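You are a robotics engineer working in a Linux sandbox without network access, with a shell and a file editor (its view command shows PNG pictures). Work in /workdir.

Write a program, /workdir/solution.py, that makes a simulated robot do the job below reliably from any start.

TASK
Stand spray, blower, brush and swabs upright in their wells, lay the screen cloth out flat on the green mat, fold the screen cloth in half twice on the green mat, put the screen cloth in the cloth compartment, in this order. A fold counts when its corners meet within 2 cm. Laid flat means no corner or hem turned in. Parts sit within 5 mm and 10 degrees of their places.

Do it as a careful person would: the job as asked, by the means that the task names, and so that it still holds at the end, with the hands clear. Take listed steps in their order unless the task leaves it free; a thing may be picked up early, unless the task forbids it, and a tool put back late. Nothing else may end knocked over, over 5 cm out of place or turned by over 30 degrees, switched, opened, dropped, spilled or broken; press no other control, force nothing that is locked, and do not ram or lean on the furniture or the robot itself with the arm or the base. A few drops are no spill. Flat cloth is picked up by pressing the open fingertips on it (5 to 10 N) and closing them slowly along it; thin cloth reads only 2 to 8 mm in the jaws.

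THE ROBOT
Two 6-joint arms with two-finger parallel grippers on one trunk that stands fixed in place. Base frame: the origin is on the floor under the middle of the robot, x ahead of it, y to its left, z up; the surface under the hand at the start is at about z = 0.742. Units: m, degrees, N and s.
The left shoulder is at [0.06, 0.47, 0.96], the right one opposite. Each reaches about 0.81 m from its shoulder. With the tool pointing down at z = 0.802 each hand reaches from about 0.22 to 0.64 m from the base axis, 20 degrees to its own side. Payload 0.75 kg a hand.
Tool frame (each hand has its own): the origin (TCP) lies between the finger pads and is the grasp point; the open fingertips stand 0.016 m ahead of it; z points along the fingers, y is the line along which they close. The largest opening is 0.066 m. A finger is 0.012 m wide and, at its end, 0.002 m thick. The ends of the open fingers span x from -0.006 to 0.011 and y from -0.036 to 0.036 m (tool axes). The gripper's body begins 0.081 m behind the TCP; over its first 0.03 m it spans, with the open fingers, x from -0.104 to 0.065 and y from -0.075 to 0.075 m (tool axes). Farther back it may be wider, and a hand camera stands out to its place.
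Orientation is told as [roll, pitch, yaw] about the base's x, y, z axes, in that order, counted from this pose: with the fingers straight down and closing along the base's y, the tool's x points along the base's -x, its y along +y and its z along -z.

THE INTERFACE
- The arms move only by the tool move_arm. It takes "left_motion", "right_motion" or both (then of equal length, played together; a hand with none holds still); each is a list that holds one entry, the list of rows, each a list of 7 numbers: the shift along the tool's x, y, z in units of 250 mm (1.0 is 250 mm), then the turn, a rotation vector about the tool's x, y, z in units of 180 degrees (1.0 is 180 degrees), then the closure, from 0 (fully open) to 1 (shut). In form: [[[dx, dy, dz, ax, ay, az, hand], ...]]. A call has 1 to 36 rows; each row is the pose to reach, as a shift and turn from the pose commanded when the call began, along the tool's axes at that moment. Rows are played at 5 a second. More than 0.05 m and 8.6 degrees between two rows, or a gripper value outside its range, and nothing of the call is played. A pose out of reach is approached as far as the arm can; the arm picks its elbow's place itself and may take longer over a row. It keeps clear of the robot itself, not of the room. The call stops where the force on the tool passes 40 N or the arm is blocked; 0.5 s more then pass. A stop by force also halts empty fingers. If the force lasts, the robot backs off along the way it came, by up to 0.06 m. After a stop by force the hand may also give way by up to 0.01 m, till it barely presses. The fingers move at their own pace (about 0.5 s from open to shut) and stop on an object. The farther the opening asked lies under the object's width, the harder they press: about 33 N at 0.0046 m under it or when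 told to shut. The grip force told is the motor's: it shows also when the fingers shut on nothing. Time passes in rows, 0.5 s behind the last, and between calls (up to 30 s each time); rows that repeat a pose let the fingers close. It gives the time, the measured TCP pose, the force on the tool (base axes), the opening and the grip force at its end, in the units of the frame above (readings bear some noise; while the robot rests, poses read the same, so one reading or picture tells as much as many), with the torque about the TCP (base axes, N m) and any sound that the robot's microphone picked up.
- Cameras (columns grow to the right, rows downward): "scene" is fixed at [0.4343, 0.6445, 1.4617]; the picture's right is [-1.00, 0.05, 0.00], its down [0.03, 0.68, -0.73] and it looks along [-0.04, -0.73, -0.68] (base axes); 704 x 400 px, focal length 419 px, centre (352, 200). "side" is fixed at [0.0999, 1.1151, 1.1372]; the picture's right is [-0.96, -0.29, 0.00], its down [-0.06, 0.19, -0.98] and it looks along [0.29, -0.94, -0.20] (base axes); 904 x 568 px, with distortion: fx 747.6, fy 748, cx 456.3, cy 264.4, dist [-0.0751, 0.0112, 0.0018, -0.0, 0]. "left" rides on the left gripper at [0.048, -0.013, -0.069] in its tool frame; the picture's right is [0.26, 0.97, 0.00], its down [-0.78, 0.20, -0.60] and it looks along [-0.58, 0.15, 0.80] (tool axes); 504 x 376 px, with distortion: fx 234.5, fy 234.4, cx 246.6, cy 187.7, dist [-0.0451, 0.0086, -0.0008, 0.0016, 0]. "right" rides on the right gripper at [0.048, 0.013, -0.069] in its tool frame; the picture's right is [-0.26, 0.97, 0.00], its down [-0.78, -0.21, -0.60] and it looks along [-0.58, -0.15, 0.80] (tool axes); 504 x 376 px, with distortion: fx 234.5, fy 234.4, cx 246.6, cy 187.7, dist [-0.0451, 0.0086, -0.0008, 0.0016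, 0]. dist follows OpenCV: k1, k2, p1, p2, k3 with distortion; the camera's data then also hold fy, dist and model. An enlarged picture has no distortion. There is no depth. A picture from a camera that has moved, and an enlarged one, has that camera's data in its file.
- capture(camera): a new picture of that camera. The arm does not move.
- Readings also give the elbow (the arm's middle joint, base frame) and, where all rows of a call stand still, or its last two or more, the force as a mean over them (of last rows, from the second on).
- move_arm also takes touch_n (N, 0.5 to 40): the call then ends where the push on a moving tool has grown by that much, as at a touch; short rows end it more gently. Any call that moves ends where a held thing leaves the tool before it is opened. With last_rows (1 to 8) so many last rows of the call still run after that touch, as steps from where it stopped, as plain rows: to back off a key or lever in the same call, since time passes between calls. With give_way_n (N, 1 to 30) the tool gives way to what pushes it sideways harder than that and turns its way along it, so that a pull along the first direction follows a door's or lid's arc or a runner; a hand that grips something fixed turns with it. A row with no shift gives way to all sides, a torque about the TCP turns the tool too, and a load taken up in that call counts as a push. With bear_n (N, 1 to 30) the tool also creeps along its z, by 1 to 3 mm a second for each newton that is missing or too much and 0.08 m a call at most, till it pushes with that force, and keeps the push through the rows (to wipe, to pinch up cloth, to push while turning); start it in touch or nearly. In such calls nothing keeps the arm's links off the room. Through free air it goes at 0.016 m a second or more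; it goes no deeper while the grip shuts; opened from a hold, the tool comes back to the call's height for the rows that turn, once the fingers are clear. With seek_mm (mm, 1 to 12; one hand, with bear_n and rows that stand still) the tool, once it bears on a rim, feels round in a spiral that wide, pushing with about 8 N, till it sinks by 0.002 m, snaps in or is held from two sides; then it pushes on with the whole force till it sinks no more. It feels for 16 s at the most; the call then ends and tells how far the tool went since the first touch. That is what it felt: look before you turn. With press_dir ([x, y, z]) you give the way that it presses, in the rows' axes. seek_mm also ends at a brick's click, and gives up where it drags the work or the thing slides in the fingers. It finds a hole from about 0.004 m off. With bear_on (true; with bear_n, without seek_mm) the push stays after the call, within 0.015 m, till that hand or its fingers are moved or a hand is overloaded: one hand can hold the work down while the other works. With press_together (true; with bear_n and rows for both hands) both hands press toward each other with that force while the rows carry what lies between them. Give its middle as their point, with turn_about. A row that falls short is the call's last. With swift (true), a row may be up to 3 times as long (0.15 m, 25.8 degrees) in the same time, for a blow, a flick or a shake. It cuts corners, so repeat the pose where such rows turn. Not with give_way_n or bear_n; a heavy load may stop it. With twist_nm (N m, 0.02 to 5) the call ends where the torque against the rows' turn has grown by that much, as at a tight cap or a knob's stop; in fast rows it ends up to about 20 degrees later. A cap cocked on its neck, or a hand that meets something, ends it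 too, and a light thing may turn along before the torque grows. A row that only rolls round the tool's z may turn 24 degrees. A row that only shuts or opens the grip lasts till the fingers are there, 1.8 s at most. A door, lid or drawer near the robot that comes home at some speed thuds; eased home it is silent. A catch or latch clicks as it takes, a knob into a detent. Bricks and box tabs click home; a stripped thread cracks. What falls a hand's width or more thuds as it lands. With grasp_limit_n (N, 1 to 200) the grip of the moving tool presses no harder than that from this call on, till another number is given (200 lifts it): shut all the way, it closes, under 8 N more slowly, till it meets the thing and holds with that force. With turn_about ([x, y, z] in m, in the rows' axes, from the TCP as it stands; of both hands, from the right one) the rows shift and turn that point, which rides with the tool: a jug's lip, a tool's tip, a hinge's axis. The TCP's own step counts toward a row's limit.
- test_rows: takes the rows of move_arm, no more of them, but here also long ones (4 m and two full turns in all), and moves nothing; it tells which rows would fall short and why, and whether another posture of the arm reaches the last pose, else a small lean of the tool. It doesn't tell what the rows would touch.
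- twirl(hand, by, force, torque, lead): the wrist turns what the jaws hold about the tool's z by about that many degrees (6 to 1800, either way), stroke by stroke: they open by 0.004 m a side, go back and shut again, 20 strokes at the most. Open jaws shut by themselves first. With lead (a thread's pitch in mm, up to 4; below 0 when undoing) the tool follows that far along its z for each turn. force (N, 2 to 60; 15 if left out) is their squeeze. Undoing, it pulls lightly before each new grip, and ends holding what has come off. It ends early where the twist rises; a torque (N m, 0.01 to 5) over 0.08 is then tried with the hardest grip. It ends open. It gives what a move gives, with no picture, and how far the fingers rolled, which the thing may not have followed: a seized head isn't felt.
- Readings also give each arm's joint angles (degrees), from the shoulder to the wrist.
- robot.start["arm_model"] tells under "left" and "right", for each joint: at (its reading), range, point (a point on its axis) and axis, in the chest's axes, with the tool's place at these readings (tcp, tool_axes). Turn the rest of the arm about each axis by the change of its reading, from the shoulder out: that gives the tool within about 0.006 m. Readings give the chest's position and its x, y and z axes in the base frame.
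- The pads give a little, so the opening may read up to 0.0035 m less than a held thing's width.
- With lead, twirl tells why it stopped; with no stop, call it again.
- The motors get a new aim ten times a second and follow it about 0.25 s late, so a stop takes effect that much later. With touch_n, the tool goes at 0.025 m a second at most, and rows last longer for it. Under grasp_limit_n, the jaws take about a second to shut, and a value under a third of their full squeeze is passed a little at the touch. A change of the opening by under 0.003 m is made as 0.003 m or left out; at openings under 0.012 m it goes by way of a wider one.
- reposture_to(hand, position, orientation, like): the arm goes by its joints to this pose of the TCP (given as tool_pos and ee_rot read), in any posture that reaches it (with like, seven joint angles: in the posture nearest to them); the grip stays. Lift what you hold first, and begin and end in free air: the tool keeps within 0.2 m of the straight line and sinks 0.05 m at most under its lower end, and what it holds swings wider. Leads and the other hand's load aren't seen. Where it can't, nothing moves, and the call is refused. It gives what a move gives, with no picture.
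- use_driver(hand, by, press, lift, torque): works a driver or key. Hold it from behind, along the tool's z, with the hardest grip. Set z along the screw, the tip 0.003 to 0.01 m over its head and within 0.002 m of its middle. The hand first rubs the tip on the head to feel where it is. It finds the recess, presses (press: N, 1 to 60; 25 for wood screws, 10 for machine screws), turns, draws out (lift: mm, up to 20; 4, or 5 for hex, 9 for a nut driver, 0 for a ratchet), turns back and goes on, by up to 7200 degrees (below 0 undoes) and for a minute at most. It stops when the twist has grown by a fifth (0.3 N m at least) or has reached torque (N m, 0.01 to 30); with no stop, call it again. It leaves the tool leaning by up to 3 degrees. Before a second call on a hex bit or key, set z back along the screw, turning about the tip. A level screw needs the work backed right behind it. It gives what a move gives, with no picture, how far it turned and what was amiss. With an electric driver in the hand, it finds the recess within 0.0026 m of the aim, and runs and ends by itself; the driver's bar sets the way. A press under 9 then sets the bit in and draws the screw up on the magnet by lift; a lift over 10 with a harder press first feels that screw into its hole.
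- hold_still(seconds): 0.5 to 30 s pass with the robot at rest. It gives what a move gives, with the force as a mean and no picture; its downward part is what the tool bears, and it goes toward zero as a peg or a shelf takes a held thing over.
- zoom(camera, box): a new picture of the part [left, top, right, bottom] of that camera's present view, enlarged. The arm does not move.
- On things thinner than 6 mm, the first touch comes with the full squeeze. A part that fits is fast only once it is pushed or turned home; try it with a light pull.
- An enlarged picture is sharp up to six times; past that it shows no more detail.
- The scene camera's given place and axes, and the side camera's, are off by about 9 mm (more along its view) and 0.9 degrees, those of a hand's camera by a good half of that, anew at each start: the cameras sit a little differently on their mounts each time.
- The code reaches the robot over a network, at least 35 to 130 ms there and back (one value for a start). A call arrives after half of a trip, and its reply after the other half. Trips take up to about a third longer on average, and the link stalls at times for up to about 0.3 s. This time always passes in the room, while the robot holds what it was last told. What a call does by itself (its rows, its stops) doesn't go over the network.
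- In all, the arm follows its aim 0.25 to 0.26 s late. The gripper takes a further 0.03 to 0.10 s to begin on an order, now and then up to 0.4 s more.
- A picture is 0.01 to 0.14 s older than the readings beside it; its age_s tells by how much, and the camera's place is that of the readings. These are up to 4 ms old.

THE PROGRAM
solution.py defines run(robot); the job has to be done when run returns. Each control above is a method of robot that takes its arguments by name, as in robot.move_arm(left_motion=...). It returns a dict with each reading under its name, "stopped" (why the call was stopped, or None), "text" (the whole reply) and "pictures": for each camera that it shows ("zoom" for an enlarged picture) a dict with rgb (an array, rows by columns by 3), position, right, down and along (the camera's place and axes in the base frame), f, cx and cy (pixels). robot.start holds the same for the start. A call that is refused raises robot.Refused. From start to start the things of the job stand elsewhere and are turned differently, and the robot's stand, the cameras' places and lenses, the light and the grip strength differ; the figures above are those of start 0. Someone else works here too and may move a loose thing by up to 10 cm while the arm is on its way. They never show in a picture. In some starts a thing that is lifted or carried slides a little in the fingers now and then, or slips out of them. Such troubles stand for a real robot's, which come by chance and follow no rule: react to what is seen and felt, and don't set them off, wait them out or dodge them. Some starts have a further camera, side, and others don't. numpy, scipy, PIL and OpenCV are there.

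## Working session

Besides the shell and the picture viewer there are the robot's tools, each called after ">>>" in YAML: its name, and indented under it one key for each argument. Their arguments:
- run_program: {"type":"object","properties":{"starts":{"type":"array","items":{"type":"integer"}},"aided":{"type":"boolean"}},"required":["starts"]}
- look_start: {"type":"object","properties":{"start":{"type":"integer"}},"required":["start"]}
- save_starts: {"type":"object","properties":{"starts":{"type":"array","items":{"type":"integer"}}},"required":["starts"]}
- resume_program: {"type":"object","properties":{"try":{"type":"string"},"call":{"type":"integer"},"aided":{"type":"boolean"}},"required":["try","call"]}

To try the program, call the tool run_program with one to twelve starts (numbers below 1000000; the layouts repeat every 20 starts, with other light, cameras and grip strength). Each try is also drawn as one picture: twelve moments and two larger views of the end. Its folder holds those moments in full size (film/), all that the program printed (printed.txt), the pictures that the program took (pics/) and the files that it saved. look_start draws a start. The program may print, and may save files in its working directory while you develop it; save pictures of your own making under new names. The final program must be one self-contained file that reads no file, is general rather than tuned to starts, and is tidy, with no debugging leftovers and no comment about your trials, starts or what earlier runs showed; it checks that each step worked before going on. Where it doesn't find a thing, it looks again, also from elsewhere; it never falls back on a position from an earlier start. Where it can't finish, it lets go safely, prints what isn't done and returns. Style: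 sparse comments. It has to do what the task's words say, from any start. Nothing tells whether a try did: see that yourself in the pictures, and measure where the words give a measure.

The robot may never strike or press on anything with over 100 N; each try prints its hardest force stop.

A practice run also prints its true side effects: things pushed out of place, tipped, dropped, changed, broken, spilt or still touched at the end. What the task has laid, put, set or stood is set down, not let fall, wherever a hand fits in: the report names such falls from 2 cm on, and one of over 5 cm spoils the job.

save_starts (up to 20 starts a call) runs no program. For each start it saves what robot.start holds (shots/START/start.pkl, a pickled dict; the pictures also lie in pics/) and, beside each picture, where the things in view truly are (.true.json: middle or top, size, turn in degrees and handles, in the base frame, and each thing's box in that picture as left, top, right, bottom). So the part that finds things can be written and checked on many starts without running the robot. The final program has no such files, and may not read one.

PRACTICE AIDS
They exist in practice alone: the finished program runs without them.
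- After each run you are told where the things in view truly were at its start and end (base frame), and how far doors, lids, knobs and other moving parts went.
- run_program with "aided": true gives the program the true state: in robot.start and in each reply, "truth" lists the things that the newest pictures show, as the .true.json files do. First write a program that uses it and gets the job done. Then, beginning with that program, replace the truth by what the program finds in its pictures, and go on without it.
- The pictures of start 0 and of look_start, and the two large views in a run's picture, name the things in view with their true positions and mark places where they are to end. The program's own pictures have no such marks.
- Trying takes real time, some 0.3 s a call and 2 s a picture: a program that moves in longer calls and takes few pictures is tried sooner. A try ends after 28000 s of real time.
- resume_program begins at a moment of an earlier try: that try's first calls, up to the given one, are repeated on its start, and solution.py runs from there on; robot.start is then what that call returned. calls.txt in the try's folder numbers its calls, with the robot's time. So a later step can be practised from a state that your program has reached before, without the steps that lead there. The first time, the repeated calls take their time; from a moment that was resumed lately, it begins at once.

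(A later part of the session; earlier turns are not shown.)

```bash
cd /workdir; cat dev/build.py dev/devtools.py dev/off.py dev/vary.py dev/sm.py dev/xlib.py dev/x36.py
```

```text
"""build.py: final; build.py dev: the same with logging; build.py lib; build.py dev/xN.py"""
import sys,glob,re,ast
parts=sorted(glob.glob('/workdir/src/[a-y]_*.py'))
mode=sys.argv[1] if len(sys.argv)>1 else 'final'
lib='\n\n'.join(open(p).read() for p in parts)
open('/workdir/dev/lib.py','w').write(lib+'\nlog=print\ndef note(*a,**k): pass\n')
run=open('/workdir/src/z_run.py').read()
pre=open('/workdir/dev/devtools.py').read()+'\n\n'+open('/workdir/dev/xlib.py').read()+'\n\n'
if mode=='final':
    out='\n'.join(l for l in (lib+'\n\n'+run).split('\n') if not re.match(r'\s*(log\(|note\(|\w+\.views = )',l)); ast.parse(out)
elif mode=='dev':
    run=run.replace('Rig(robot)','Rig(Spy(robot))').replace('        packer = Packer(','        checkpoint("cal", rig, mat=mat)\n        packer = Packer(')
    run=run.replace('        folder = Folder(','        checkpoint("items", rig, mat=mat, case=packer.case)\n        folder = Folder(')
    out=lib+'\n\n'+pre+open('/workdir/dev/vary.py').read()+'\n\n'+run
elif mode!='lib': out=lib+'\n\n'+pre+run.split('def run(')[0]+open(mode).read()
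if mode!='lib': open('/workdir/solution.py','w').write(out)
import pickle, time, os, traceback
np.set_printoptions(linewidth=200, suppress=True, precision=3)
class Spy:
    """dev wrapper: counts calls, keeps truth"""
    def __init__(s, robot, n0=0):
        s._r = robot; s.start = robot.start; s.Refused = robot.Refused; s.n = n0; s.truth = {}; s.time = 0
        s._note(robot.start)
    def _note(s, r):
        for t in r.get('truth') or []: s.truth[t['name']] = t
        s.time = r.get('time_s', s.time)
    def __getattr__(s, name):
        if name.startswith('_'): raise AttributeError(name)
        f = getattr(s._r, name)
        def g(**k):
            s.n += 1
            r = f(**k); s._note(r)
            if r.get('stopped'): log('   [%d] %s stopped: %s' % (s.n, name, r['stopped']))
            odd = [l for l in r['text'].split('\n') if not l.startswith(('left_', 'right_', 'left joints', 'right joints', 'chest', 'time', 'taken', 'stopped')) and 'times;' not in l and 'so far' not in l and 'truth' not in l]
            if odd and name != 'test_rows': log('   [%d] %s note: %s' % (s.n, name, ' | '.join(odd)[:300]))
            return r
        return g
def checkpoint(name, rig, **things):
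    spy = rig.robot; rig.robot = None
    pickle.dump(dict(rig=rig.__dict__ | dict(arms={k: a.__dict__ for k, a in rig.arms.items()}), n=spy.n, start=spy.start,
                     things={k: (type(v).__name__, v.__dict__) for k, v in things.items()}), open(name + '.ckpt', 'wb'))
    rig.robot = spy
    log('CHECKPOINT', name, 'call', spy.n, 'time', spy.time)
def restore(path, robot):
    D = pickle.load(open(path, 'rb'))
    def make(cls, d):
        o = object.__new__(cls); o.__dict__.update(d); return o
    rig = make(Rig, D['rig']); rig.arms = {k: make(Arm, a) for k, a in rig.arms.items()}
    rig.robot = Spy(robot, D['n']); rig.robot.start = D['start']
    return rig, {k: make(globals()[c], d) for k, (c, d) in D['things'].items()}
def save(name, rgb): cv2.imwrite(name, np.ascontiguousarray(rgb[..., ::-1]))

import builtins
T0=time.time()
def log(*a):
    with open('log.txt','a') as f: builtins.print(*a,file=f)
print=log
NOTE=[0]
TN=dict(spray='spray bottle',blower='air blower',brush='dust brush',swabs='swab tube')
def note_item(tag,rig,item,place=None,view=None,rating=None,case=None,well=None):
    t=rig.robot.truth.get(TN[item.name],{}); foot,axis=place or (item.foot,item.axis)
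    if view is not None:
        im=cv2.resize(np.ascontiguousarray(view.rgb),None,fx=2,fy=2,interpolation=cv2.INTER_CUBIC)
        pts=foot+item.edges(foot,axis,view)[0]@upright_to(axis).T
        if case is not None:
            loc,_=case.rims([item],False); pts=np.r_[pts,np.c_[case.point(loc[:,:2]),np.full(len(loc),case.z)]]
        for q in view.project(pts)*2+.5: cv2.circle(im,tuple(np.int32(q.clip(-1e4,1e4)*16).tolist()),12,(255,255,0),-1,cv2.LINE_AA,4)
        save(tag+'_'+item.name+'.png',im)
    log(tag,item.name,'c',rig.robot.n,'t',rig.robot.time,'w',round(time.time()-T0),'foot',(foot*1000).round(1),'axis',axis[:2].round(3),'r',None if rating is None else np.round(rating,2),
        '' if well is None else 'off well %s'%((foot-well)*1000).round(1),'true',t.get('centre'),t.get('tilt'),'gap',[a.gap for a in rig.arms.values()])
def note(name,rig,sheet=None,pts=None,**k):
    """dev: picture and truth of this moment"""
    NOTE[0]+=1; tag='n%02d_%s'%(NOTE[0],name)
    if 'item' in k: return note_item(tag,rig,**k)
    if sheet is None:
        if pts is None: pts=np.array([[x,y,z] for x in (.25,.62) for y in (-.3,.12) for z in (.74,1.05 if name=='hung' else .8)])
        save(tag+'.png',rig.look_at('scene',pts,1.0).rgb)
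    t=rig.robot.truth.get('screen cloth',{})
    if sheet is not None:
        g=Raster((.2,-.57),(.7,.35),.001); c=sheet.centre
        g=Raster(c-[.22,.26],c+[.22,.26],.001)
        pts=np.dstack([g.xy,np.full(g.shape,CLOTH_Z)])
        im=g.warp(sheet.views[-1],sheet.views[-1].rgb,CLOTH_Z)*.6
        for v in sheet.views[-2::-1]:
            m=v.shows(pts[::4,::4]); m=cv2.resize(m.astype(np.uint8),g.shape[::-1])>0; im[m]=g.warp(v,v.rgb,CLOTH_Z)[m]
        im=np.ascontiguousarray(im.clip(0,255).astype(np.uint8)); P=lambda p:tuple(int(round(a)) for a in g.cells(p))
        cv2.polylines(im,[g.cells(sheet.outline).round().astype(np.int32)],True,(255,255,255),1)
        for v in sheet.vertices:
            cv2.circle(im,P(v.point),4,(0,255,255),1); cv2.putText(im,'%.1f'%v.flaw,P(v.point+v.inward*.03),0,.5,(0,0,255),2)
        for k,q in enumerate(t.get('own_corners',[])): cv2.circle(im,P(q),3,(255,0,0),-1)
        cv2.putText(im,tag,(3,15),0,.5,(255,255,255),1)
        save(tag+'.png',im); pickle.dump(([v.__dict__ for v in sheet.views],t),open(tag+'.pkl','wb'))
    log(tag,'c',rig.robot.n,'t',rig.robot.time,'w',round(time.time()-T0),t.get('own_corners'),t.get('lies_open'),quality(t),[a.gap for a in rig.arms.values()],
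        '' if sheet is None else ('area %.3f'%(sheet.area/CLOTH**2),sheet.box.size.round(3).tolist()))
def which_start():
    return int(os.getcwd().split('start')[-1].split('_')[0])
def adopt(robot, ckpt, n0=0):
    """resume anywhere: calibration from a checkpoint, state from robot.start"""
    rig, things = restore(ckpt, robot); rig.robot.n = n0
    rig.take(robot.start)
    for a in rig.arms.values():
        a.wanted = a.joints.copy(); a.goal = a.pose; a.aim = a.forward(a.servo_aim(a.joints, 0))[:2]; a.aim_known = False
        a.closure = 1.0 if a.gap < .012 else float(np.clip(1 - a.gap / JAW, 0, 1))
    return rig, things
def closeup(rig, name, p, side, dist=.17, r=.05):
    rig.lift(side); rig.move(speed=.22, closures={side: 0.0}, **{side: rig.vantage(side, np.array(p, float), dist)})
    save(name + '.png', rig.look_at(side, np.array(p) + r * np.array(list(itertools.product((-1, 1), (-1, 1), (0,)))), 1.0).rgb)
def true_corners(rig): return np.array(rig.robot.truth['screen cloth']['own_corners'])
def quality(t):
    if 'own_corners' not in t: return ''
    c=np.array(t['own_corners']); o=t['lies_open']; r=lambda a:np.round(np.array(a)*1000).astype(int).tolist()
    if o>.85:
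        best=None
        for m in (1,-1):
            q=np.array([[-1,-1],[1,-1],[1,1],[-1,1]])*.147*[1,m]; u,_,v=np.linalg.svd((c[:,:2]-c[:,:2].mean(0)).T@q); e=c[:,:2]-c[:,:2].mean(0)-q@(u@v).T
        return 'FLAT sides %s z %s top %s'%(r(norm(c-np.roll(c,1,0))-.294),r(c[:,2]-.742),r(t['top_z']-.742))
    if .42<o<.62:
        d=sorted((norm(c[i]-c[j]),i,j) for i in range(4) for j in range(i))[:2]
        if d[1][0]<.05: return 'STRIP '+' '.join('%s=%d'%(r((c[i]-c[j])*np.sign(c[i,2]-c[j,2]+1e-6)),l*1000) for l,i,j in d)
    if o<.36 and norm(c[:,None]-c).max()<.07: return 'PACKET max %d %s top %s'%(norm(c[:,None]-c).max()*1000,r(c-at(c.mean(0),.742)),r(t['top_z']-.742))
    return ''
class _Suppress:
    def __init__(s, *k): s.k = k
    def __enter__(s): pass
    def __exit__(s, t, v, tb):
        if t is None or not issubclass(t, s.k): return False
        fr = traceback.extract_tb(tb)
        if fr[0].name == 'work': log('LOST', ['File line %d, in %s' % (f.lineno, f.name) for f in fr][-3:])
        return True
class contextlib: suppress = _Suppress
"""offline helpers: a Folder with no robot, from a run's checkpoint and stored looks"""
import sys,pickle,time,glob
sys.path.insert(0,'/workdir/dev')
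src=open('/workdir/dev/lib.py').read()+'\n'+open('/workdir/dev/xlib.py').read()
exec(src); np.set_printoptions(linewidth=200, suppress=True, precision=3)
def make(cls,d):
    o=object.__new__(cls); o.__dict__.update(d); return o
def load(run):
    D=pickle.load(open(run+'/items.ckpt','rb')); rig=make(Rig,D['rig']); rig.arms={k:make(Arm,a) for k,a in rig.arms.items()}
    th={k:make(globals()[c],d) for k,(c,d) in D['things'].items()}
    return folder_of(rig,th['mat'],packer_of(rig,th))
def sheet_of(f):
    vs,t=pickle.load(open(f,'rb')); vs=[make(View,v) for v in vs]; s=sheet_in(vs,CLOTH_Z); s.views=vs; return s,t
ROUNDS=12
SCOOP=[.041,.046][which_start()%2]; STOW_SCOOP=[.036,.046,.030][which_start()%3]
"""one compact line per start: the cloth states in order"""
import sys,re
for d in sys.argv[1:]:
    t=open(d+'/log.txt').read(); t=t[t.find('CHECKPOINT items') if 'CHECKPOINT items' in t else 0:]; out=[]
    for l in t.split('\n'):
        l=re.sub(r'np.float64\(([^)]*)\)',r'\1',l)
        m=re.match(r'n(\d+)_(look|stowed) c (\d+) t [\d.]+ w \d+ +(\[\[.*?\]\]|None) ([\d.]+|None) (.*?) ?\[[-\d.]+, [-\d.]+\] ?\(',l)
        if m:
            q=m[6].replace(', ',',')
            q=re.sub(r'FLAT sides (\S+) z (\S+) top \d+',r'F\1z\2',q); q=re.sub(r'STRIP \S+=(\d+) \S+=(\d+)',r'STRIP \1,\2',q); q=re.sub(r' top \d+','',q).replace('PACKET max ','PK')
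            out.append(('\n   ' if q else '')+('n%s c%s '%(m[1],m[3]) if q else '')+m[5].lstrip('0')+(' '+q if q else ''))
        elif l.startswith('pinched'): out.append('p'+'/'.join(str(round(float(x)*1000)) for x in re.findall(r'0\.\d+',l)) if not re.search(r'0\.00[3-9]|0\.01',l) else 'p'+'/'.join('%.1f'%(float(x)*1000) for x in re.findall(r'0\.\d+',l)))
        elif l.startswith('draw'): out.append('D')
        elif l.startswith('widen'): out.append('W%d'%(float(l.split()[2])*1000))
        elif l.startswith('misfit 0.294 0.294') and 'inf' not in l:
            v=[float(x) for x in re.findall(r'[\d.]+',l[l.index('['):l.index(']')])]
            if max(v)<.025: out.append('m%d,%d'%(v[0]*1000,v[1]*1000))
        elif l.startswith('LOST'): out.append('LOST:'+'>'.join(re.findall(r', in (\w+)',l)[-2:]))
        elif 'TOO NEAR' in l: out.append('NEAR')
        elif 'passed its limit' in l: out.append('FORCE')
        elif 'note:' in l: out.append('!')
        elif l.startswith(('Stopped','The kit')): out.append(l[:22])
    print(d[-7:].replace('start',''),re.sub(r'(! )+','! ',' '.join(out)))
def any_level(arm,xy,closing,z=CLOTH_Z):
    ps=[p for p in (arm.level(at(xy,z),closing+90),arm.level(at(xy,z),closing-90)) if p]
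    return min(ps,key=lambda p:abs(wrap(arm.yaw(p)-arm.outward(p[0])))+2*lean_of(p)) if ps else None
def touch(rig,side,pose,opening,force):
    rig.lift(side)
    rig.move(speed=.22,closures={side:1-opening/JAW},**{side:[rig.arms[side].above(pose,.1),raised(pose,.03)]}); rig.settle(side,within=.002)
    rig.move(speed=.08,relax=False,**{side:raised(pose,.002)})
    if force: rig.press(side,force)
def slide(rig,side,shift,force,speed=.05):
    a=rig.arms[side]; n=int(np.ceil(norm(shift)/speed*5)); g=a.goal; R=a.aim[1]
    r=rig.follow({side:[(g[0]+at(shift,0)*k/n,g[1]) for k in range(1,n+1)]},relax=False,**(dict(bear_n=force,press_dir=(-R[2]).tolist()) if force else {}))
    a.aim=(at(a.aim[0],a.forward(a.joints)[0][2]),a.aim[1]) if force else a.aim; a.aim_known=False
    log('slide',r,a.pose[0],a.goal[0],rig.reply[side+'_contact_force'])
def peek(rig,name,cam,p,r=.05):
    save(name+'.png',rig.look_at(cam,np.array(p)+r*np.array(list(itertools.product((-1,1),(-1,1),(0,.6)))),1.0).rgb); log(name,true_corners(rig).tolist(),[a.gap for a in rig.arms.values()],rig.robot.time)
def shut(rig,side,force=7,rows=6):
    for k in range(3):
        if not rig.press(side,force,0.0,rows=rows if k==0 else 2): break
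    log('shut',side,rig.arms[side].gap)
def shake(rig,bases,vec,n=3):
    rig.follow({s:[(b[0]+np.array(vec)*k,b[1]) for k in (1,-1)*n+(0,0)] for s,b in bases.items()},swift=True)
def edge_spot(v,toward,inner,opening,s=.012):
    i=int(np.argmax(np.array(v.edges)@unit(toward))); n=v.normals[i]
    return v.point+n*(inner-opening/2)+v.edges[i]*s, bearing(n)
def pinch2(rig,poses,opening,force=7):
    rig.move(speed=0.22, closures=dict.fromkeys(poses, 1 - opening / JAW),
             **{side: [rig.arms[side].above(pose, 0.12), raised(pose, 0.03)] for side, pose in poses.items()})
    rig.settle(*poses, within=0.0015)
    rig.move(speed=0.08, relax=False, **{side: raised(pose, 0.002) for side, pose in poses.items()})
    for side in poses: rig.press(side, force, bear_on=True)
    for side in poses: shut(rig,side,force)
def forces(rig,tag): log(tag,[(rig.reply[s+'_contact_force'],rig.arms[s].pose[0].round(3).tolist(),rig.arms[s].gap) for s in HANDS],rig.robot.time)
def variant():
    n=int(open('/workdir/tmp/variant').read()); open('/workdir/tmp/variant','w').write(str(n+1)); log('VARIANT',n); return n
def scoop(rig,side,way,shift,force,rows=8):
    a=rig.arms[side]; aim=a.aim; c0=a.closure
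    plan=[(a.inverse(aim[0]+at(way,0)*shift*k/rows,aim[1],a.wanted),c0+(1-c0)*k/rows) for k in range(1,rows+1)]
    r=rig.send({side:plan},bear_n=force,press_dir=(-UP@aim[1]).tolist())
    if not r: a.aim=(at(a.aim[0],a.forward(a.joints)[0][2]),a.aim[1])
    a.goal,a.wanted,a.aim_known=a.pose,a.joints,False
    if r: rig.press(side,force,0.0,rows=2)
    log('scoop',r,a.gap,tip_of(a.pose))
def scoop_at(rig,side,edge,way,opening,out=.006,tilt=3,force=7,z=CLOTH_Z):
    a=rig.arms[side]; pose=any_level(a,edge+way*(opening/2-out),bearing(way),z); t=tip_of(pose)
    ax=rotation(-np.radians(tilt)*at(left_of(way),0))@pose[1]; pose=(t-TIP*ax[:,2],ax)
    touch(rig,side,pose,opening,force); scoop(rig,side,way,opening/2,force); return a.yaw(pose)
def packer_of(rig,th):
    P=Packer(rig,th['mat'],kit())
    for it in P.items: it.packed=True
    P.set_case(th['case']); return P
def folder_of(rig,mat,P,around=None):
    P.heap=np.zeros((0,3)); D=Folder(Fingers(rig,P.obstacles(None)),mat,P)
    if around is not None: D.around=np.array(around)
    return D
def cornershots(rig,name):
    save(name+'.png',np.hstack([cv2.resize(rig.look_at('scene',c+.035*np.array(list(itertools.product((-1,1),(-1,1),(0,)))),1.0).rgb[:,152:552],(200,200),interpolation=cv2.INTER_AREA) for c in true_corners(rig)]))
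def shot(rig, name, c, r=.11, h=.16):
    save(name + '.png', rig.look_at('scene', at(c, .742) + np.array(list(itertools.product((-r, r), (-r, r), (0, h)))), 1.0).rgb)
    if 'side' in rig.robot.start['pictures']:
        v = View(rig.robot.start['pictures']['side']); p = v.project(at(c, .742 + h / 2)); save(name + 's.png', rig.robot.zoom(camera='side', box=[int(a) for a in np.r_[p - [90, 57], p + [90, 57]]])['pictures']['zoom']['rgb'])
    log(name, (true_corners(rig) * 1000).round().astype(int).tolist(), quality(rig.robot.truth['screen cloth']), [a.gap for a in rig.arms.values()])
def P_(tip, axes): return (np.asarray(tip) - TIP * axes[:, 2], axes)
def around(p,r): return np.asarray(p)+r*np.array(list(itertools.product((-1,1),(-1,1),(0,))))
def cloth_shot(rig, name):
    c = true_corners(rig).mean(0)[:2]; shot(rig, name, c, .17, .03)
def pitched(pose, way, degrees):
    axes = rotation(np.radians(-degrees) * at(left_of(way), 0)) @ pose[1]
    return tip_of(pose) - TIP * axes[:, 2], axes
def hem_lay(D, sheet, end, reach=.042, inset=.016, op=.042, pitch=30, back=.02, more=.02, force=4, name='a'):
    F, rig, mat = D.fingers, D.rig, D.mat
    C = sheet.corners(); options = {}; turn = mat.yaw - sheet.box.yaw; s = 1 if end else -1
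    for side, ends in zip(HANDS[::-1], C.swapaxes(0, 1)):
        along = unit(ends[1 - end] - ends[end])
        options[side] = F.grips(side, [(0, ends[end] + along * (reach + HALO) - SIGN[side] * inset * sheet.box.axes[1], along)], (), (0,), op, op / 2)
    ell = CLOTH - reach - op / 2; last = .05 if end else -.1
    steps = [(last - s * a, h) for a, h in ((ell - .04, ell + .05), (ell + .04, ell + .035), (ell + .005, ell), (.04, .07))]
    grips = D.pair_up(options, turn, steps); log('grips', grips and [lean_of(g.pose) for g in grips.values()])
    F.pinch(sheet, grips, op, tries=1)
    D.hang_and_lay(turn, steps); way = s * mat.axes[0]
    span = norm(tip_of(rig.arms['left'].goal) - tip_of(rig.arms['right'].goal)); routes = {}; final = {}
    for side, arm in rig.arms.items():
        p, q = D.lay_points(side, span, [(last, .001), (last + s * (op / 2 + more), .001)]); yaw = mat.yaw + 90 + 180 * round((arm.yaw(arm.goal) - mat.yaw - 90) / 180)
        level = arm.level(q, yaw); level = (level[0] + p - q, level[1])
        for tilt in range(pitch, -1, -3):
            routes[side] = [pitched((level[0] + at(way * d, h), level[1]), way, a) for d, h, a in ((.0, .036, tilt), (-back, .008, tilt), (-back, .005, 0))]
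            if all(arm.can(r) for r in routes[side]): break
        log('tilt', tilt)
        log(side, [arm.can(r) for r in routes[side]], lean_of(level))
    F.carry(.08, **{k: r[:1] for k, r in routes.items()}); log('tips', [F.tip(k) for k in HANDS]); cloth_shot(rig, name + '0')
    F.carry(.06, **{k: r[1:] for k, r in routes.items()}); log('tips', [F.tip(k) for k in HANDS]); cloth_shot(rig, name + '1')
    for side in HANDS: rig.press(side, force, bear_on=True)
    plans = {}
    for side, arm in rig.arms.items():
        position, axes = arm.aim; n = 10
        plans[side] = [(arm.inverse(position + at(way, 0) * (back + op / 2 + more) * k / n, axes, arm.wanted), 1 - min(1, k / 6) * (op + .003) / JAW) for k in range(1, n + 1)]
    log(rig.send(plans, bear_n=force)); forces(rig, 'slid')
    for arm in rig.arms.values(): arm.goal, arm.wanted, arm.aim_known = arm.pose, arm.joints, False; arm.aim = (at(arm.aim[0], arm.forward(arm.joints)[0][2]), arm.aim[1])
    rig.lift(*HANDS); sheet = D.look(); cloth_shot(rig, name + '2'); log(sheet.misfit(CLOTH, CLOTH)); return sheet
def run(robot):
  try:
    rig, th = adopt(robot, '/workdir/runs/039_start32/items.ckpt', 323); mat = th['mat']; P = packer_of(rig, th)
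    D = folder_of(rig, mat, P, (.44, -.1)); F = D.fingers; v = variant(); sheet = D.look()
    sheet = hem_lay(D, sheet, 0); sheet = hem_lay(D, sheet, 1, name='b')
  except Exception: log(traceback.format_exc())
```

```bash
cd /workdir; cat src/f_wells.py
```

```text
# ---------------------------------------------------------------- putting the items into their wells

TRAVEL_Z = 0.92
HOVER = 0.09
GRIP_FORCE = 20
TABLE_END = -0.505
WELL_DEPTH = CASE_Z - FLOOR_Z
# How far aside each try at a well aims; every third also feels round for it.
TRIES = [(0, 0), (0, 0), (0, 0), (0, 0.002), (0, -0.002), (0, 0), (0.002, 0), (-0.002, 0), (0, 0)]
LOOKOUTS = [(0.56, 0.24), (0.42, 0.28), (0.46, -0.08), (0.44, -0.42), (0.66, 0.05), (0.66, -0.3)]


def hand_boxes(opening):
    """Low and high corners, in tool axes, of boxes around the body, the camera and the fingers."""
    boxes = [((-0.104, -0.075, -0.3), (0.065, 0.075, -0.081)), ((0.028, -0.04, -0.09), (0.07, 0.04, -0.05))]
    for back in np.arange(0.006, 0.1, 0.012):
        half = opening / 2 + 0.003 + 0.42 * back
        boxes.append(((-0.006 - 0.1 * back, -half, TIP - back - 0.006), (0.009 + 0.1 * back, half, TIP - back + 0.006)))
    return np.moveaxis(np.array(boxes), 1, 0)


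def room(poses, opening, points):
    """The least distance that the hand keeps from these points, and its body and camera from the table."""
    low, high = hand_boxes(opening)
    least = 0.05
    for position, axes in poses:
        local = ((points[norm(points - position) < 0.24] - position) @ axes)[:, None]
        lowest = position[2] + np.minimum(low[:2] * axes[2], high[:2] * axes[2]).sum(1).min()
        least = min(least, lowest - MAT_Z, np.maximum(low - local, local - high).max(2).min(initial=1))
    return least


def backed(pose, distance):
    return pose[0] - distance * pose[1][:, 2], pose[1]


def way_in(pose):
    """From travelling height to a pose, the last stretch along the fingers."""
    hover = backed(pose, HOVER)
    return [raised(hover, max(0.0, TRAVEL_Z - hover[0][2])), hover, backed(pose, HOVER / 2), pose]


def heap_in(views):
    """Points that are yellow in every view that shows them."""
    points = np.moveaxis(np.mgrid[0.22:0.7:0.012, -0.3:0.5:0.012, 0.75:0.83:0.012], 0, -1).reshape(-1, 3)
    shown = np.array([view.shows(points) for view in views])
    yellow = np.array([sample(yellowness(view), view.project(points), 0) > 0.5 for view in views])
    return points[(yellow | ~shown).all(0) & (yellow & shown).any(0)] - 0.012 * UP


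def fixtures(mat):
    """Points on the wall, the tester box and its leaning sign, which stand fixed around the mat."""
    wall = np.mgrid[-0.36:0.44:0.02, TABLE_END:TABLE_END:1j, 0.75:1.2:0.02].reshape(3, -1).T
    tester = np.mgrid[0.127:0.235:12j, 0.545:0.8:30j, 0.77:0.81:5j].reshape(3, -1).T
    sign = np.linspace((0.235, 0, 0.77), (0.395, 0, 1.0), 20)[:, None] + np.outer(np.arange(0.44, 0.8, 0.015), (0, 1, 0))
    return np.r_[wall, tester, sign.reshape(-1, 3)] + at(mat.centre, 0)


class Packer:
    """Brings each item to where the right hand can take it from above, and stands it in its well."""

    def __init__(self, rig, mat, items):
        self.rig, self.mat, self.items = rig, mat, items
        self.case, self.heap, self.fixed = None, np.zeros((0, 3)), fixtures(mat)
        self.held, self.refuge = None, None

    def loose(self):
        return [item for item in self.items if not item.packed]

    def obstacles(self, item):
        corners = self.case.corners(CASE_Z)
        return np.concatenate([self.heap, self.fixed, *np.linspace(corners, np.roll(corners, 1, 0), 20)] + [
            other.surface(other.foot, other.axis, 0.01) for other in self.items if other is not item and other.foot is not None])

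    def go_look(self, side, spot, distance):
        rig, other = self.rig, HANDS[side == "left"]
        spot = spot[0], max(spot[1], self.mat.centre[1] + TABLE_END + 0.12)
        rig.lift(*HANDS, height=TRAVEL_Z)
        rig.move(speed=0.22, closures={side: 0.0} if self.held is None else None,
                 **{side: rig.vantage(side, at(spot, TABLE_Z), distance), other: rig.parked(other)})
        return rig.look(side)

    def find_case(self):
        """Finds the case by its empty wells or, once they are filled, by the items. Gives the view."""
        loose, packed = self.loose(), [item for item in self.items if item.packed]
        for aside in ((0, 0), (0.08, 0.06), (-0.02, -0.1)):
            if len(loose) > 1:
                spot = self.mat.point([0.0, -0.335]) if self.case is None else self.case.point([0.04, 0])
                view = self.go_look("right", spot + aside, 0.3)
                case, rating = Case.rough(view, loose, packed).fit(view, loose, (0.005, 0.005, 0.002, 1.5), packed, outline=True)
            else:
                view = self.go_look("right", self.case.point([-0.025, 0.015]) + aside, 0.35)
                case, rating = Case.rough(view, loose, packed).fit_items(view, packed)
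            log("case", case.centre, case.yaw, case.z, rating)
            if rating > LIKELY:
                self.set_case(case)
                return view
        raise GiveUp("the kit case was not found")

    def set_case(self, case):
        self.case = case
        for item in self.items:
            if item.packed:
                item.foot = case.well(item) - WELL_DEPTH * UP

    def survey(self, item):
        """Finds this item, and on the way the other loose ones and the heap of cloth."""
        spots = LOOKOUTS if item.foot is None else [item.foot[:2]] + LOOKOUTS
        views, best = [], (0.0,)
        for spot in spots:
            views.append(self.go_look("left" if spot[1] > 0 else "right", spot, 0.42))
            pair = [views[-1], self.rig.look("scene")]
            if len(views) == 1 and (spot[1] > 0 or not len(self.heap)):
                self.heap = heap_in(pair)
            for other in self.loose():
                if other is item or other.foot is None or spot[1] > 0:
                    found = other.find(pair)
                    if other is item:
                        best = max(best, found, key=lambda place: place[0])
                    elif found[0] > (LIKELY if other.foot is None else SURE):
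                        other.foot, other.axis = found[1:]
            if best[0] > SURE and (len(views) > 1 or all(other is item or other.foot is not None for other in self.loose())):
                break
        if best[0] < LIKELY:
            raise GiveUp(f"the {item.name} was not found")
        item.foot, item.axis = best[1:]

    def grips(self, item, side):
        """Poses in which this hand could take the item, each with its cost."""
        arm, centre = self.rig.arms[side], item.foot + item.grip * item.axis
        out = arm.outward(centre)
        if item.axis[2] > 0.7:
            return [((centre, facing(out + swing, lean)), abs(swing) / 60 + abs(lean - 25) / 25)
                    for swing in range(-90, 91, 15) for lean in (0, 15, 20, 26, 33, 40, 48, 56, 64)]
        grips = []
        for lean, spin in itertools.product((32, 26, 20, 10, 0, -10, -20, -30), (180, 0)):
            axes = facing(bearing(-item.axis), lean, spin)
            short = max(0.0, TIP + (0.002 + 0.006 * abs(axes[2, 0]) - item.radius) / -axes[2, 2])
            grips.append((backed((centre, axes), short), abs(lean - 32) / 20 if lean >= 20 and spin else 4 + abs(lean) / 20))
        return grips

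    def drops(self, item, side, grip):
        """Poses on the mat at which to let go: upright where the grip allows it, else lying in a handier way."""
        arm, right = self.rig.arms[side], self.rig.arms["right"]
        foot, axis = (item.foot - grip[0]) @ grip[1], item.axis @ grip[1]
        for local in itertools.product((-0.04, -0.08, -0.12, 0.0), (0.06, 0.02, 0.1, -0.04)):
            spot = self.mat.point(local)
            out = arm.outward(spot)
            if axis[2] < -0.3 and axis[0] < 0.1:
                if all(right.can(pose) for pose in way_in((at(spot, MAT_Z + item.grip), facing(90)))):
                    for swing in (0, 25, -25):
                        axes = facing(out + swing, np.degrees(np.arctan2(-axis[0], -axis[2])))
                        yield at(spot, MAT_Z) - axes @ foot, axes
            else:
                for heading in (-30, -70, 10, 150, 110):
                    yield at(spot, grip[0][2] + MAT_Z - TABLE_Z), yawed(heading - bearing(-item.axis)) @ grip[1]

    def route(self, item, side, grip, drop, opening, obstacles):
        """The lowest way from grip to drop that clears everything, or None."""
        arm, body = self.rig.arms[side], (item.surface(item.foot, item.axis, 0.012) - grip[0]) @ grip[1]
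        if not all(arm.can(pose) for pose in way_in(drop)) or room(way_in(drop), opening, obstacles) < 0.02:
            return None
        for height in (0.015, 0.04, 0.07, 0.1, 0.145):
            route = [raised(grip, height), raised(drop, height)]
            poses = route[:1] + arm.line(*route, 14)
            points = np.array([position + body @ axes.T for position, axes in poses])
            near = obstacles[obstacles[:, 2] > points[..., 2].min() - 0.015]
            if (points[..., 2].min() > MAT_Z + 0.008 and all(arm.can(pose) for pose in poses)
                    and room(poses[1:], item.width, obstacles) > 0.012
                    and (not len(near) or cKDTree(near).query(points[1:].reshape(-1, 3))[0].min() > 0.016)):
                return route + [raised(drop, 0.012)]
        return None

    def plan(self, item):
        """The clearest way to bring the item onto the mat: its room, side, opening, grip and route; or None."""
        obstacles, choices = self.obstacles(item), []
        for side in HANDS:
            for grip, cost in self.grips(item, side):
                if all(self.rig.arms[side].can(pose) for pose in way_in(grip)):
                    for play in (0.02, 0.012):
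                        opening = min(JAW, 2 * item.radius + play)
                        clear = room(way_in(grip), opening, obstacles)
                        choices.append((cost + 2 * (play < 0.02) + 400 * max(0.0, 0.016 - clear), clear, side, opening, grip))
        for _, clear, side, opening, grip in sorted(choices, key=lambda choice: choice[0])[:60]:
            for drop in self.drops(item, side, grip):
                route = self.route(item, side, grip, drop, opening, obstacles)
                if route:
                    return clear, side, opening, grip, route
        return None

    def take(self, item, side, grip, opening):
        """Looks at the item once more from close by and grips it. Gives how far it was from where it was thought."""
        rig, arm, other = self.rig, self.rig.arms[side], HANDS[side == "left"]
        rig.lift(*HANDS, height=TRAVEL_Z)
        if norm(rig.arms[other].goal[0] - grip[0]) < 0.35:
            rig.park(other)
        if rig.move(speed=0.22, closures={side: 0.0}, **{side: way_in(grip)[:2]}):
            raise Lost
        view = rig.look(side)
        rating, foot, axis = item.on_table(item.foot, item.axis, [view], 0.006)
        note("hover", rig, item=item, place=(foot, axis), view=view, rating=rating)
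        if rating < LIKELY + (0.05 if norm(foot - item.foot) > 0.004 else -0.05) or norm(foot - item.foot) > 0.02:
            raise Lost
        turn = yawed(bearing(axis) - bearing(item.axis)) if axis[2] < 0.7 else np.eye(3)
        grip, shift = (foot + turn @ (grip[0] - item.foot), turn @ grip[1]), foot - item.foot
        item.foot, item.axis = foot, axis
        if rig.move(speed=0.07, closures={side: 1 - opening / JAW}, **{side: [backed(grip, HOVER - 0.01), grip]}):
            self.fixed = np.r_[self.fixed, tip_of(arm.pose) + np.outer((-0.5, 0.5), opening * grip[1][:, 1])]
            rig.move(**{side: backed(arm.goal, 0.04)})
            raise Lost
        rig.settle(side)
        rig.jaws({side: 0.0}, grasp_limit_n=GRIP_FORCE)
        position, axes = arm.pose
        self.held, self.refuge = ((foot - position) @ axes, axis @ axes), grip
        log("gripped", item.name, side, arm.gap, rig.reply[side + "_finger_force"], self.held)
        self.check_grip(item, side)
        return shift

    def check_grip(self, item, side):
        """Keeps track of where the held item is, and of whether it still is held."""
        position, axes = self.rig.arms[side].pose
        item.foot, item.axis = position + axes @ self.held[0], axes @ self.held[1]
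        if not 0.4 * item.width < self.rig.arms[side].gap < 2 * item.radius + 0.004:
            raise Lost

    def carry(self, item, side, route, speed=0.14):
        stopped = self.rig.move(speed=speed, **{side: route})
        self.check_grip(item, side)
        if stopped:
            raise Lost

    def see_in_hand(self, item, side):
        view = self.rig.look(side)
        position, axes = view.tool
        self.check_grip(item, side)
        freedom = np.r_[shifts([item.axis, np.cross(item.axis, axes[:, 1]), axes[:, 1]], (0.005, 0.0025, 0.001)),
                        turns([axes[:, 1], np.cross(item.axis, axes[:, 1])], (3, 0.7))]
        for width in (1, 3):
            rating, foot, axis = item.fit(item.foot, item.axis, [view], freedom * width, 0.06)
            note("held", self.rig, item=item, place=(foot, axis), view=view, rating=rating)
            if rating > LIKELY + 0.05:
                item.foot, item.axis, self.held = foot, axis, ((foot - position) @ axes, axis @ axes)
                return view
        raise Lost

    def standing(self, foot, axes):
        """The pose, turned about like this, at which the held item stands upright on this spot."""
        axes = upright_to(axes @ self.held[1]).T @ axes
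        return foot - axes @ self.held[0], axes

    def let_go(self, item, side, play=0.016):
        rig, arm = self.rig, self.rig.arms[side]
        rig.jaws({side: min(JAW, 2 * item.radius + play)}, rows=4, grasp_limit_n=200)
        self.held = None
        rig.move(speed=0.12, **{side: way_in(arm.goal)[1::-1]})

    def set_down(self, item):
        """Puts the item back, if a hand still holds it, and opens that hand."""
        for side, arm in self.rig.arms.items():
            if arm.closure > 0.9:
                if arm.gap > 0.008:
                    height = max(arm.goal[0][2], self.refuge[0][2] + 0.05)
                    self.rig.move(speed=0.1, **{side: [(at(pose[0], height), pose[1]) for pose in (arm.goal, self.refuge)]
                                                + [raised(self.refuge, 0.025)]})
                    self.rig.press(side, 3, rows=15)
                self.let_go(item, side)

    def bring(self, item, side, opening, grip, route):
        rig = self.rig
        shift = self.take(item, side, grip, opening)
        self.carry(item, side, [(route[0][0] + shift, route[0][1])] + route[1:])
        drop = self.refuge = raised(route[-1], -0.012)
        self.see_in_hand(item, side)
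        if item.axis[2] > 0.7:
            drop = self.standing(at(item.foot, MAT_Z), drop[1])
        self.carry(item, side, [raised(drop, 0.012), raised(drop, 0.004)], 0.06)
        rig.settle(side)
        rig.press(side, 3, rows=6)
        self.check_grip(item, side)
        note("stood", rig, item=item)
        self.let_go(item, side)

    def aim(self, item):
        """With the item in hand beside its well, gives where the well is."""
        others = [other for other in self.items if other.packed] + [item]
        for _ in range(3):
            axes = facing(90 + self.case.yaw)
            beside = at(self.case.point(item.well + [-0.045, 0.012]), self.case.z + 0.016)
            self.carry(item, "right", self.standing(beside, axes))
            view = self.see_in_hand(item, "right")
            case, rating = self.case.fit(view, self.loose(), (0.003, 0.003, 0.001, 0.5), others)
            close, match = case.fit(view, [item], (0.001, 0.001, 0.0001, 0.01), others)
            note("well", self.rig, item=item, case=close, view=view, rating=(rating, match))
            if min(rating, match) > LIKELY and item.foot[2] > case.z + 0.004:
                self.set_case(case)
                return close.well(item)
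            if min(rating, match) <= LIKELY:
                self.find_case()
                self.cross_case(item)
        raise Lost

    def cross_case(self, item):
        over = at(self.case.point([0.0, item.well[1] + 0.012]), self.case.z + 0.018)
        self.carry(item, "right", [self.standing(at(item.foot, max(item.foot[2], over[2])), self.rig.arms["right"].goal[1]),
                                   self.standing(over, facing(90 + self.case.yaw))])

    def push_in(self, item, well, **options):
        """Presses the item down and gives how deep it then is in the well."""
        self.rig.press("right", 4, rows=8, **options)
        self.check_grip(item, "right")
        note("in", self.rig, item=item, well=well)
        return well[2] - item.foot[2]

    def insert(self, item):
        rig, arm = self.rig, self.rig.arms["right"]
        self.carry(item, "right", raised(arm.goal, 0.02), 0.08)
        self.see_in_hand(item, "right")
        self.cross_case(item)
        for attempt, aside in enumerate(TRIES):
            well, axes = self.aim(item) + at(aside, 0), facing(90 + self.case.yaw)
            self.carry(item, "right", self.standing(well + 0.017 * UP, axes), 0.08)
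            rig.home_in("right", [self.standing(well + height * UP, axes) for height in (0.013, 0.01, 0.007, 0.004, -0.005)])
            depth = self.push_in(item, well)
            if depth < 0.004 and attempt % 3 == 2:
                depth = self.push_in(item, well, seek_mm=4)
            if 0.004 < depth < WELL_DEPTH - 0.005:
                depth = self.push_in(item, well)
            if depth > 0.008:
                return self.let_go(item, "right", 0.012)
            self.carry(item, "right", raised(arm.goal, depth + 0.016), 0.06)
        raise Lost

    def seated(self, item, view):
        """Whether the item is seen to stand in its well."""
        home = self.case.well(item) - WELL_DEPTH * UP
        rating, item.foot, item.axis = item.fit(home, UP, [view], np.r_[shifts(np.eye(3), (0.0015, 0.0015, 0.005)),
                                                                      turns(np.eye(3)[:2], (2, 2))], 0.06)
        note("seated", self.rig, item=item, place=(item.foot, item.axis), view=view, rating=rating, well=home)
        return rating > LIKELY - 0.1 and self.in_well(item)

    def in_well(self, item):
        return abs(item.foot + WELL_DEPTH * UP - self.case.well(item)).max() < 0.008 and item.axis[2] > np.cos(np.radians(8))

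    def step(self, item):
        """One move that brings the item nearer to its well."""
        grip = (item.foot + item.grip * item.axis, facing(90 + self.case.yaw))
        opening = min(JAW, 2 * item.radius + 0.016)
        if (item.axis[2] > 0.96 and all(self.rig.arms["right"].can(pose) for pose in way_in(grip))
                and room(way_in(grip), opening, self.obstacles(item)) > 0.004):
            self.take(item, "right", grip, opening)
            self.insert(item)
            item.packed = self.seated(item, self.rig.look("right"))
            if not item.packed:
                raise Lost
            return
        plan = self.plan(item)
        if plan is None:
            raise Lost
        log("plan", item.name, plan[:3], plan[3][0], lean_of(plan[3]), [p[0] for p in plan[4]])
        self.bring(item, *plan[1:])

    def pack(self, item):
        known = False
        for _ in range(12):
            if not known:
                self.survey(item)
                if self.in_well(item):
                    item.packed = True
                    return
            try:
                self.step(item)
                known = True
            except Lost:
                log("LOST", item.name, traceback.format_exc().split("\n")[-6:-2])
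                known = False
                self.set_down(item)
            if item.packed:
                return
        raise GiveUp(f"the {item.name} could not be stood in its well")

    def confirm(self, view):
        """Stands those items in their wells again that are no longer seen there."""
        for item in self.items:
            item.packed = self.seated(item, view)
        for item in self.loose():
            self.pack(item)
```

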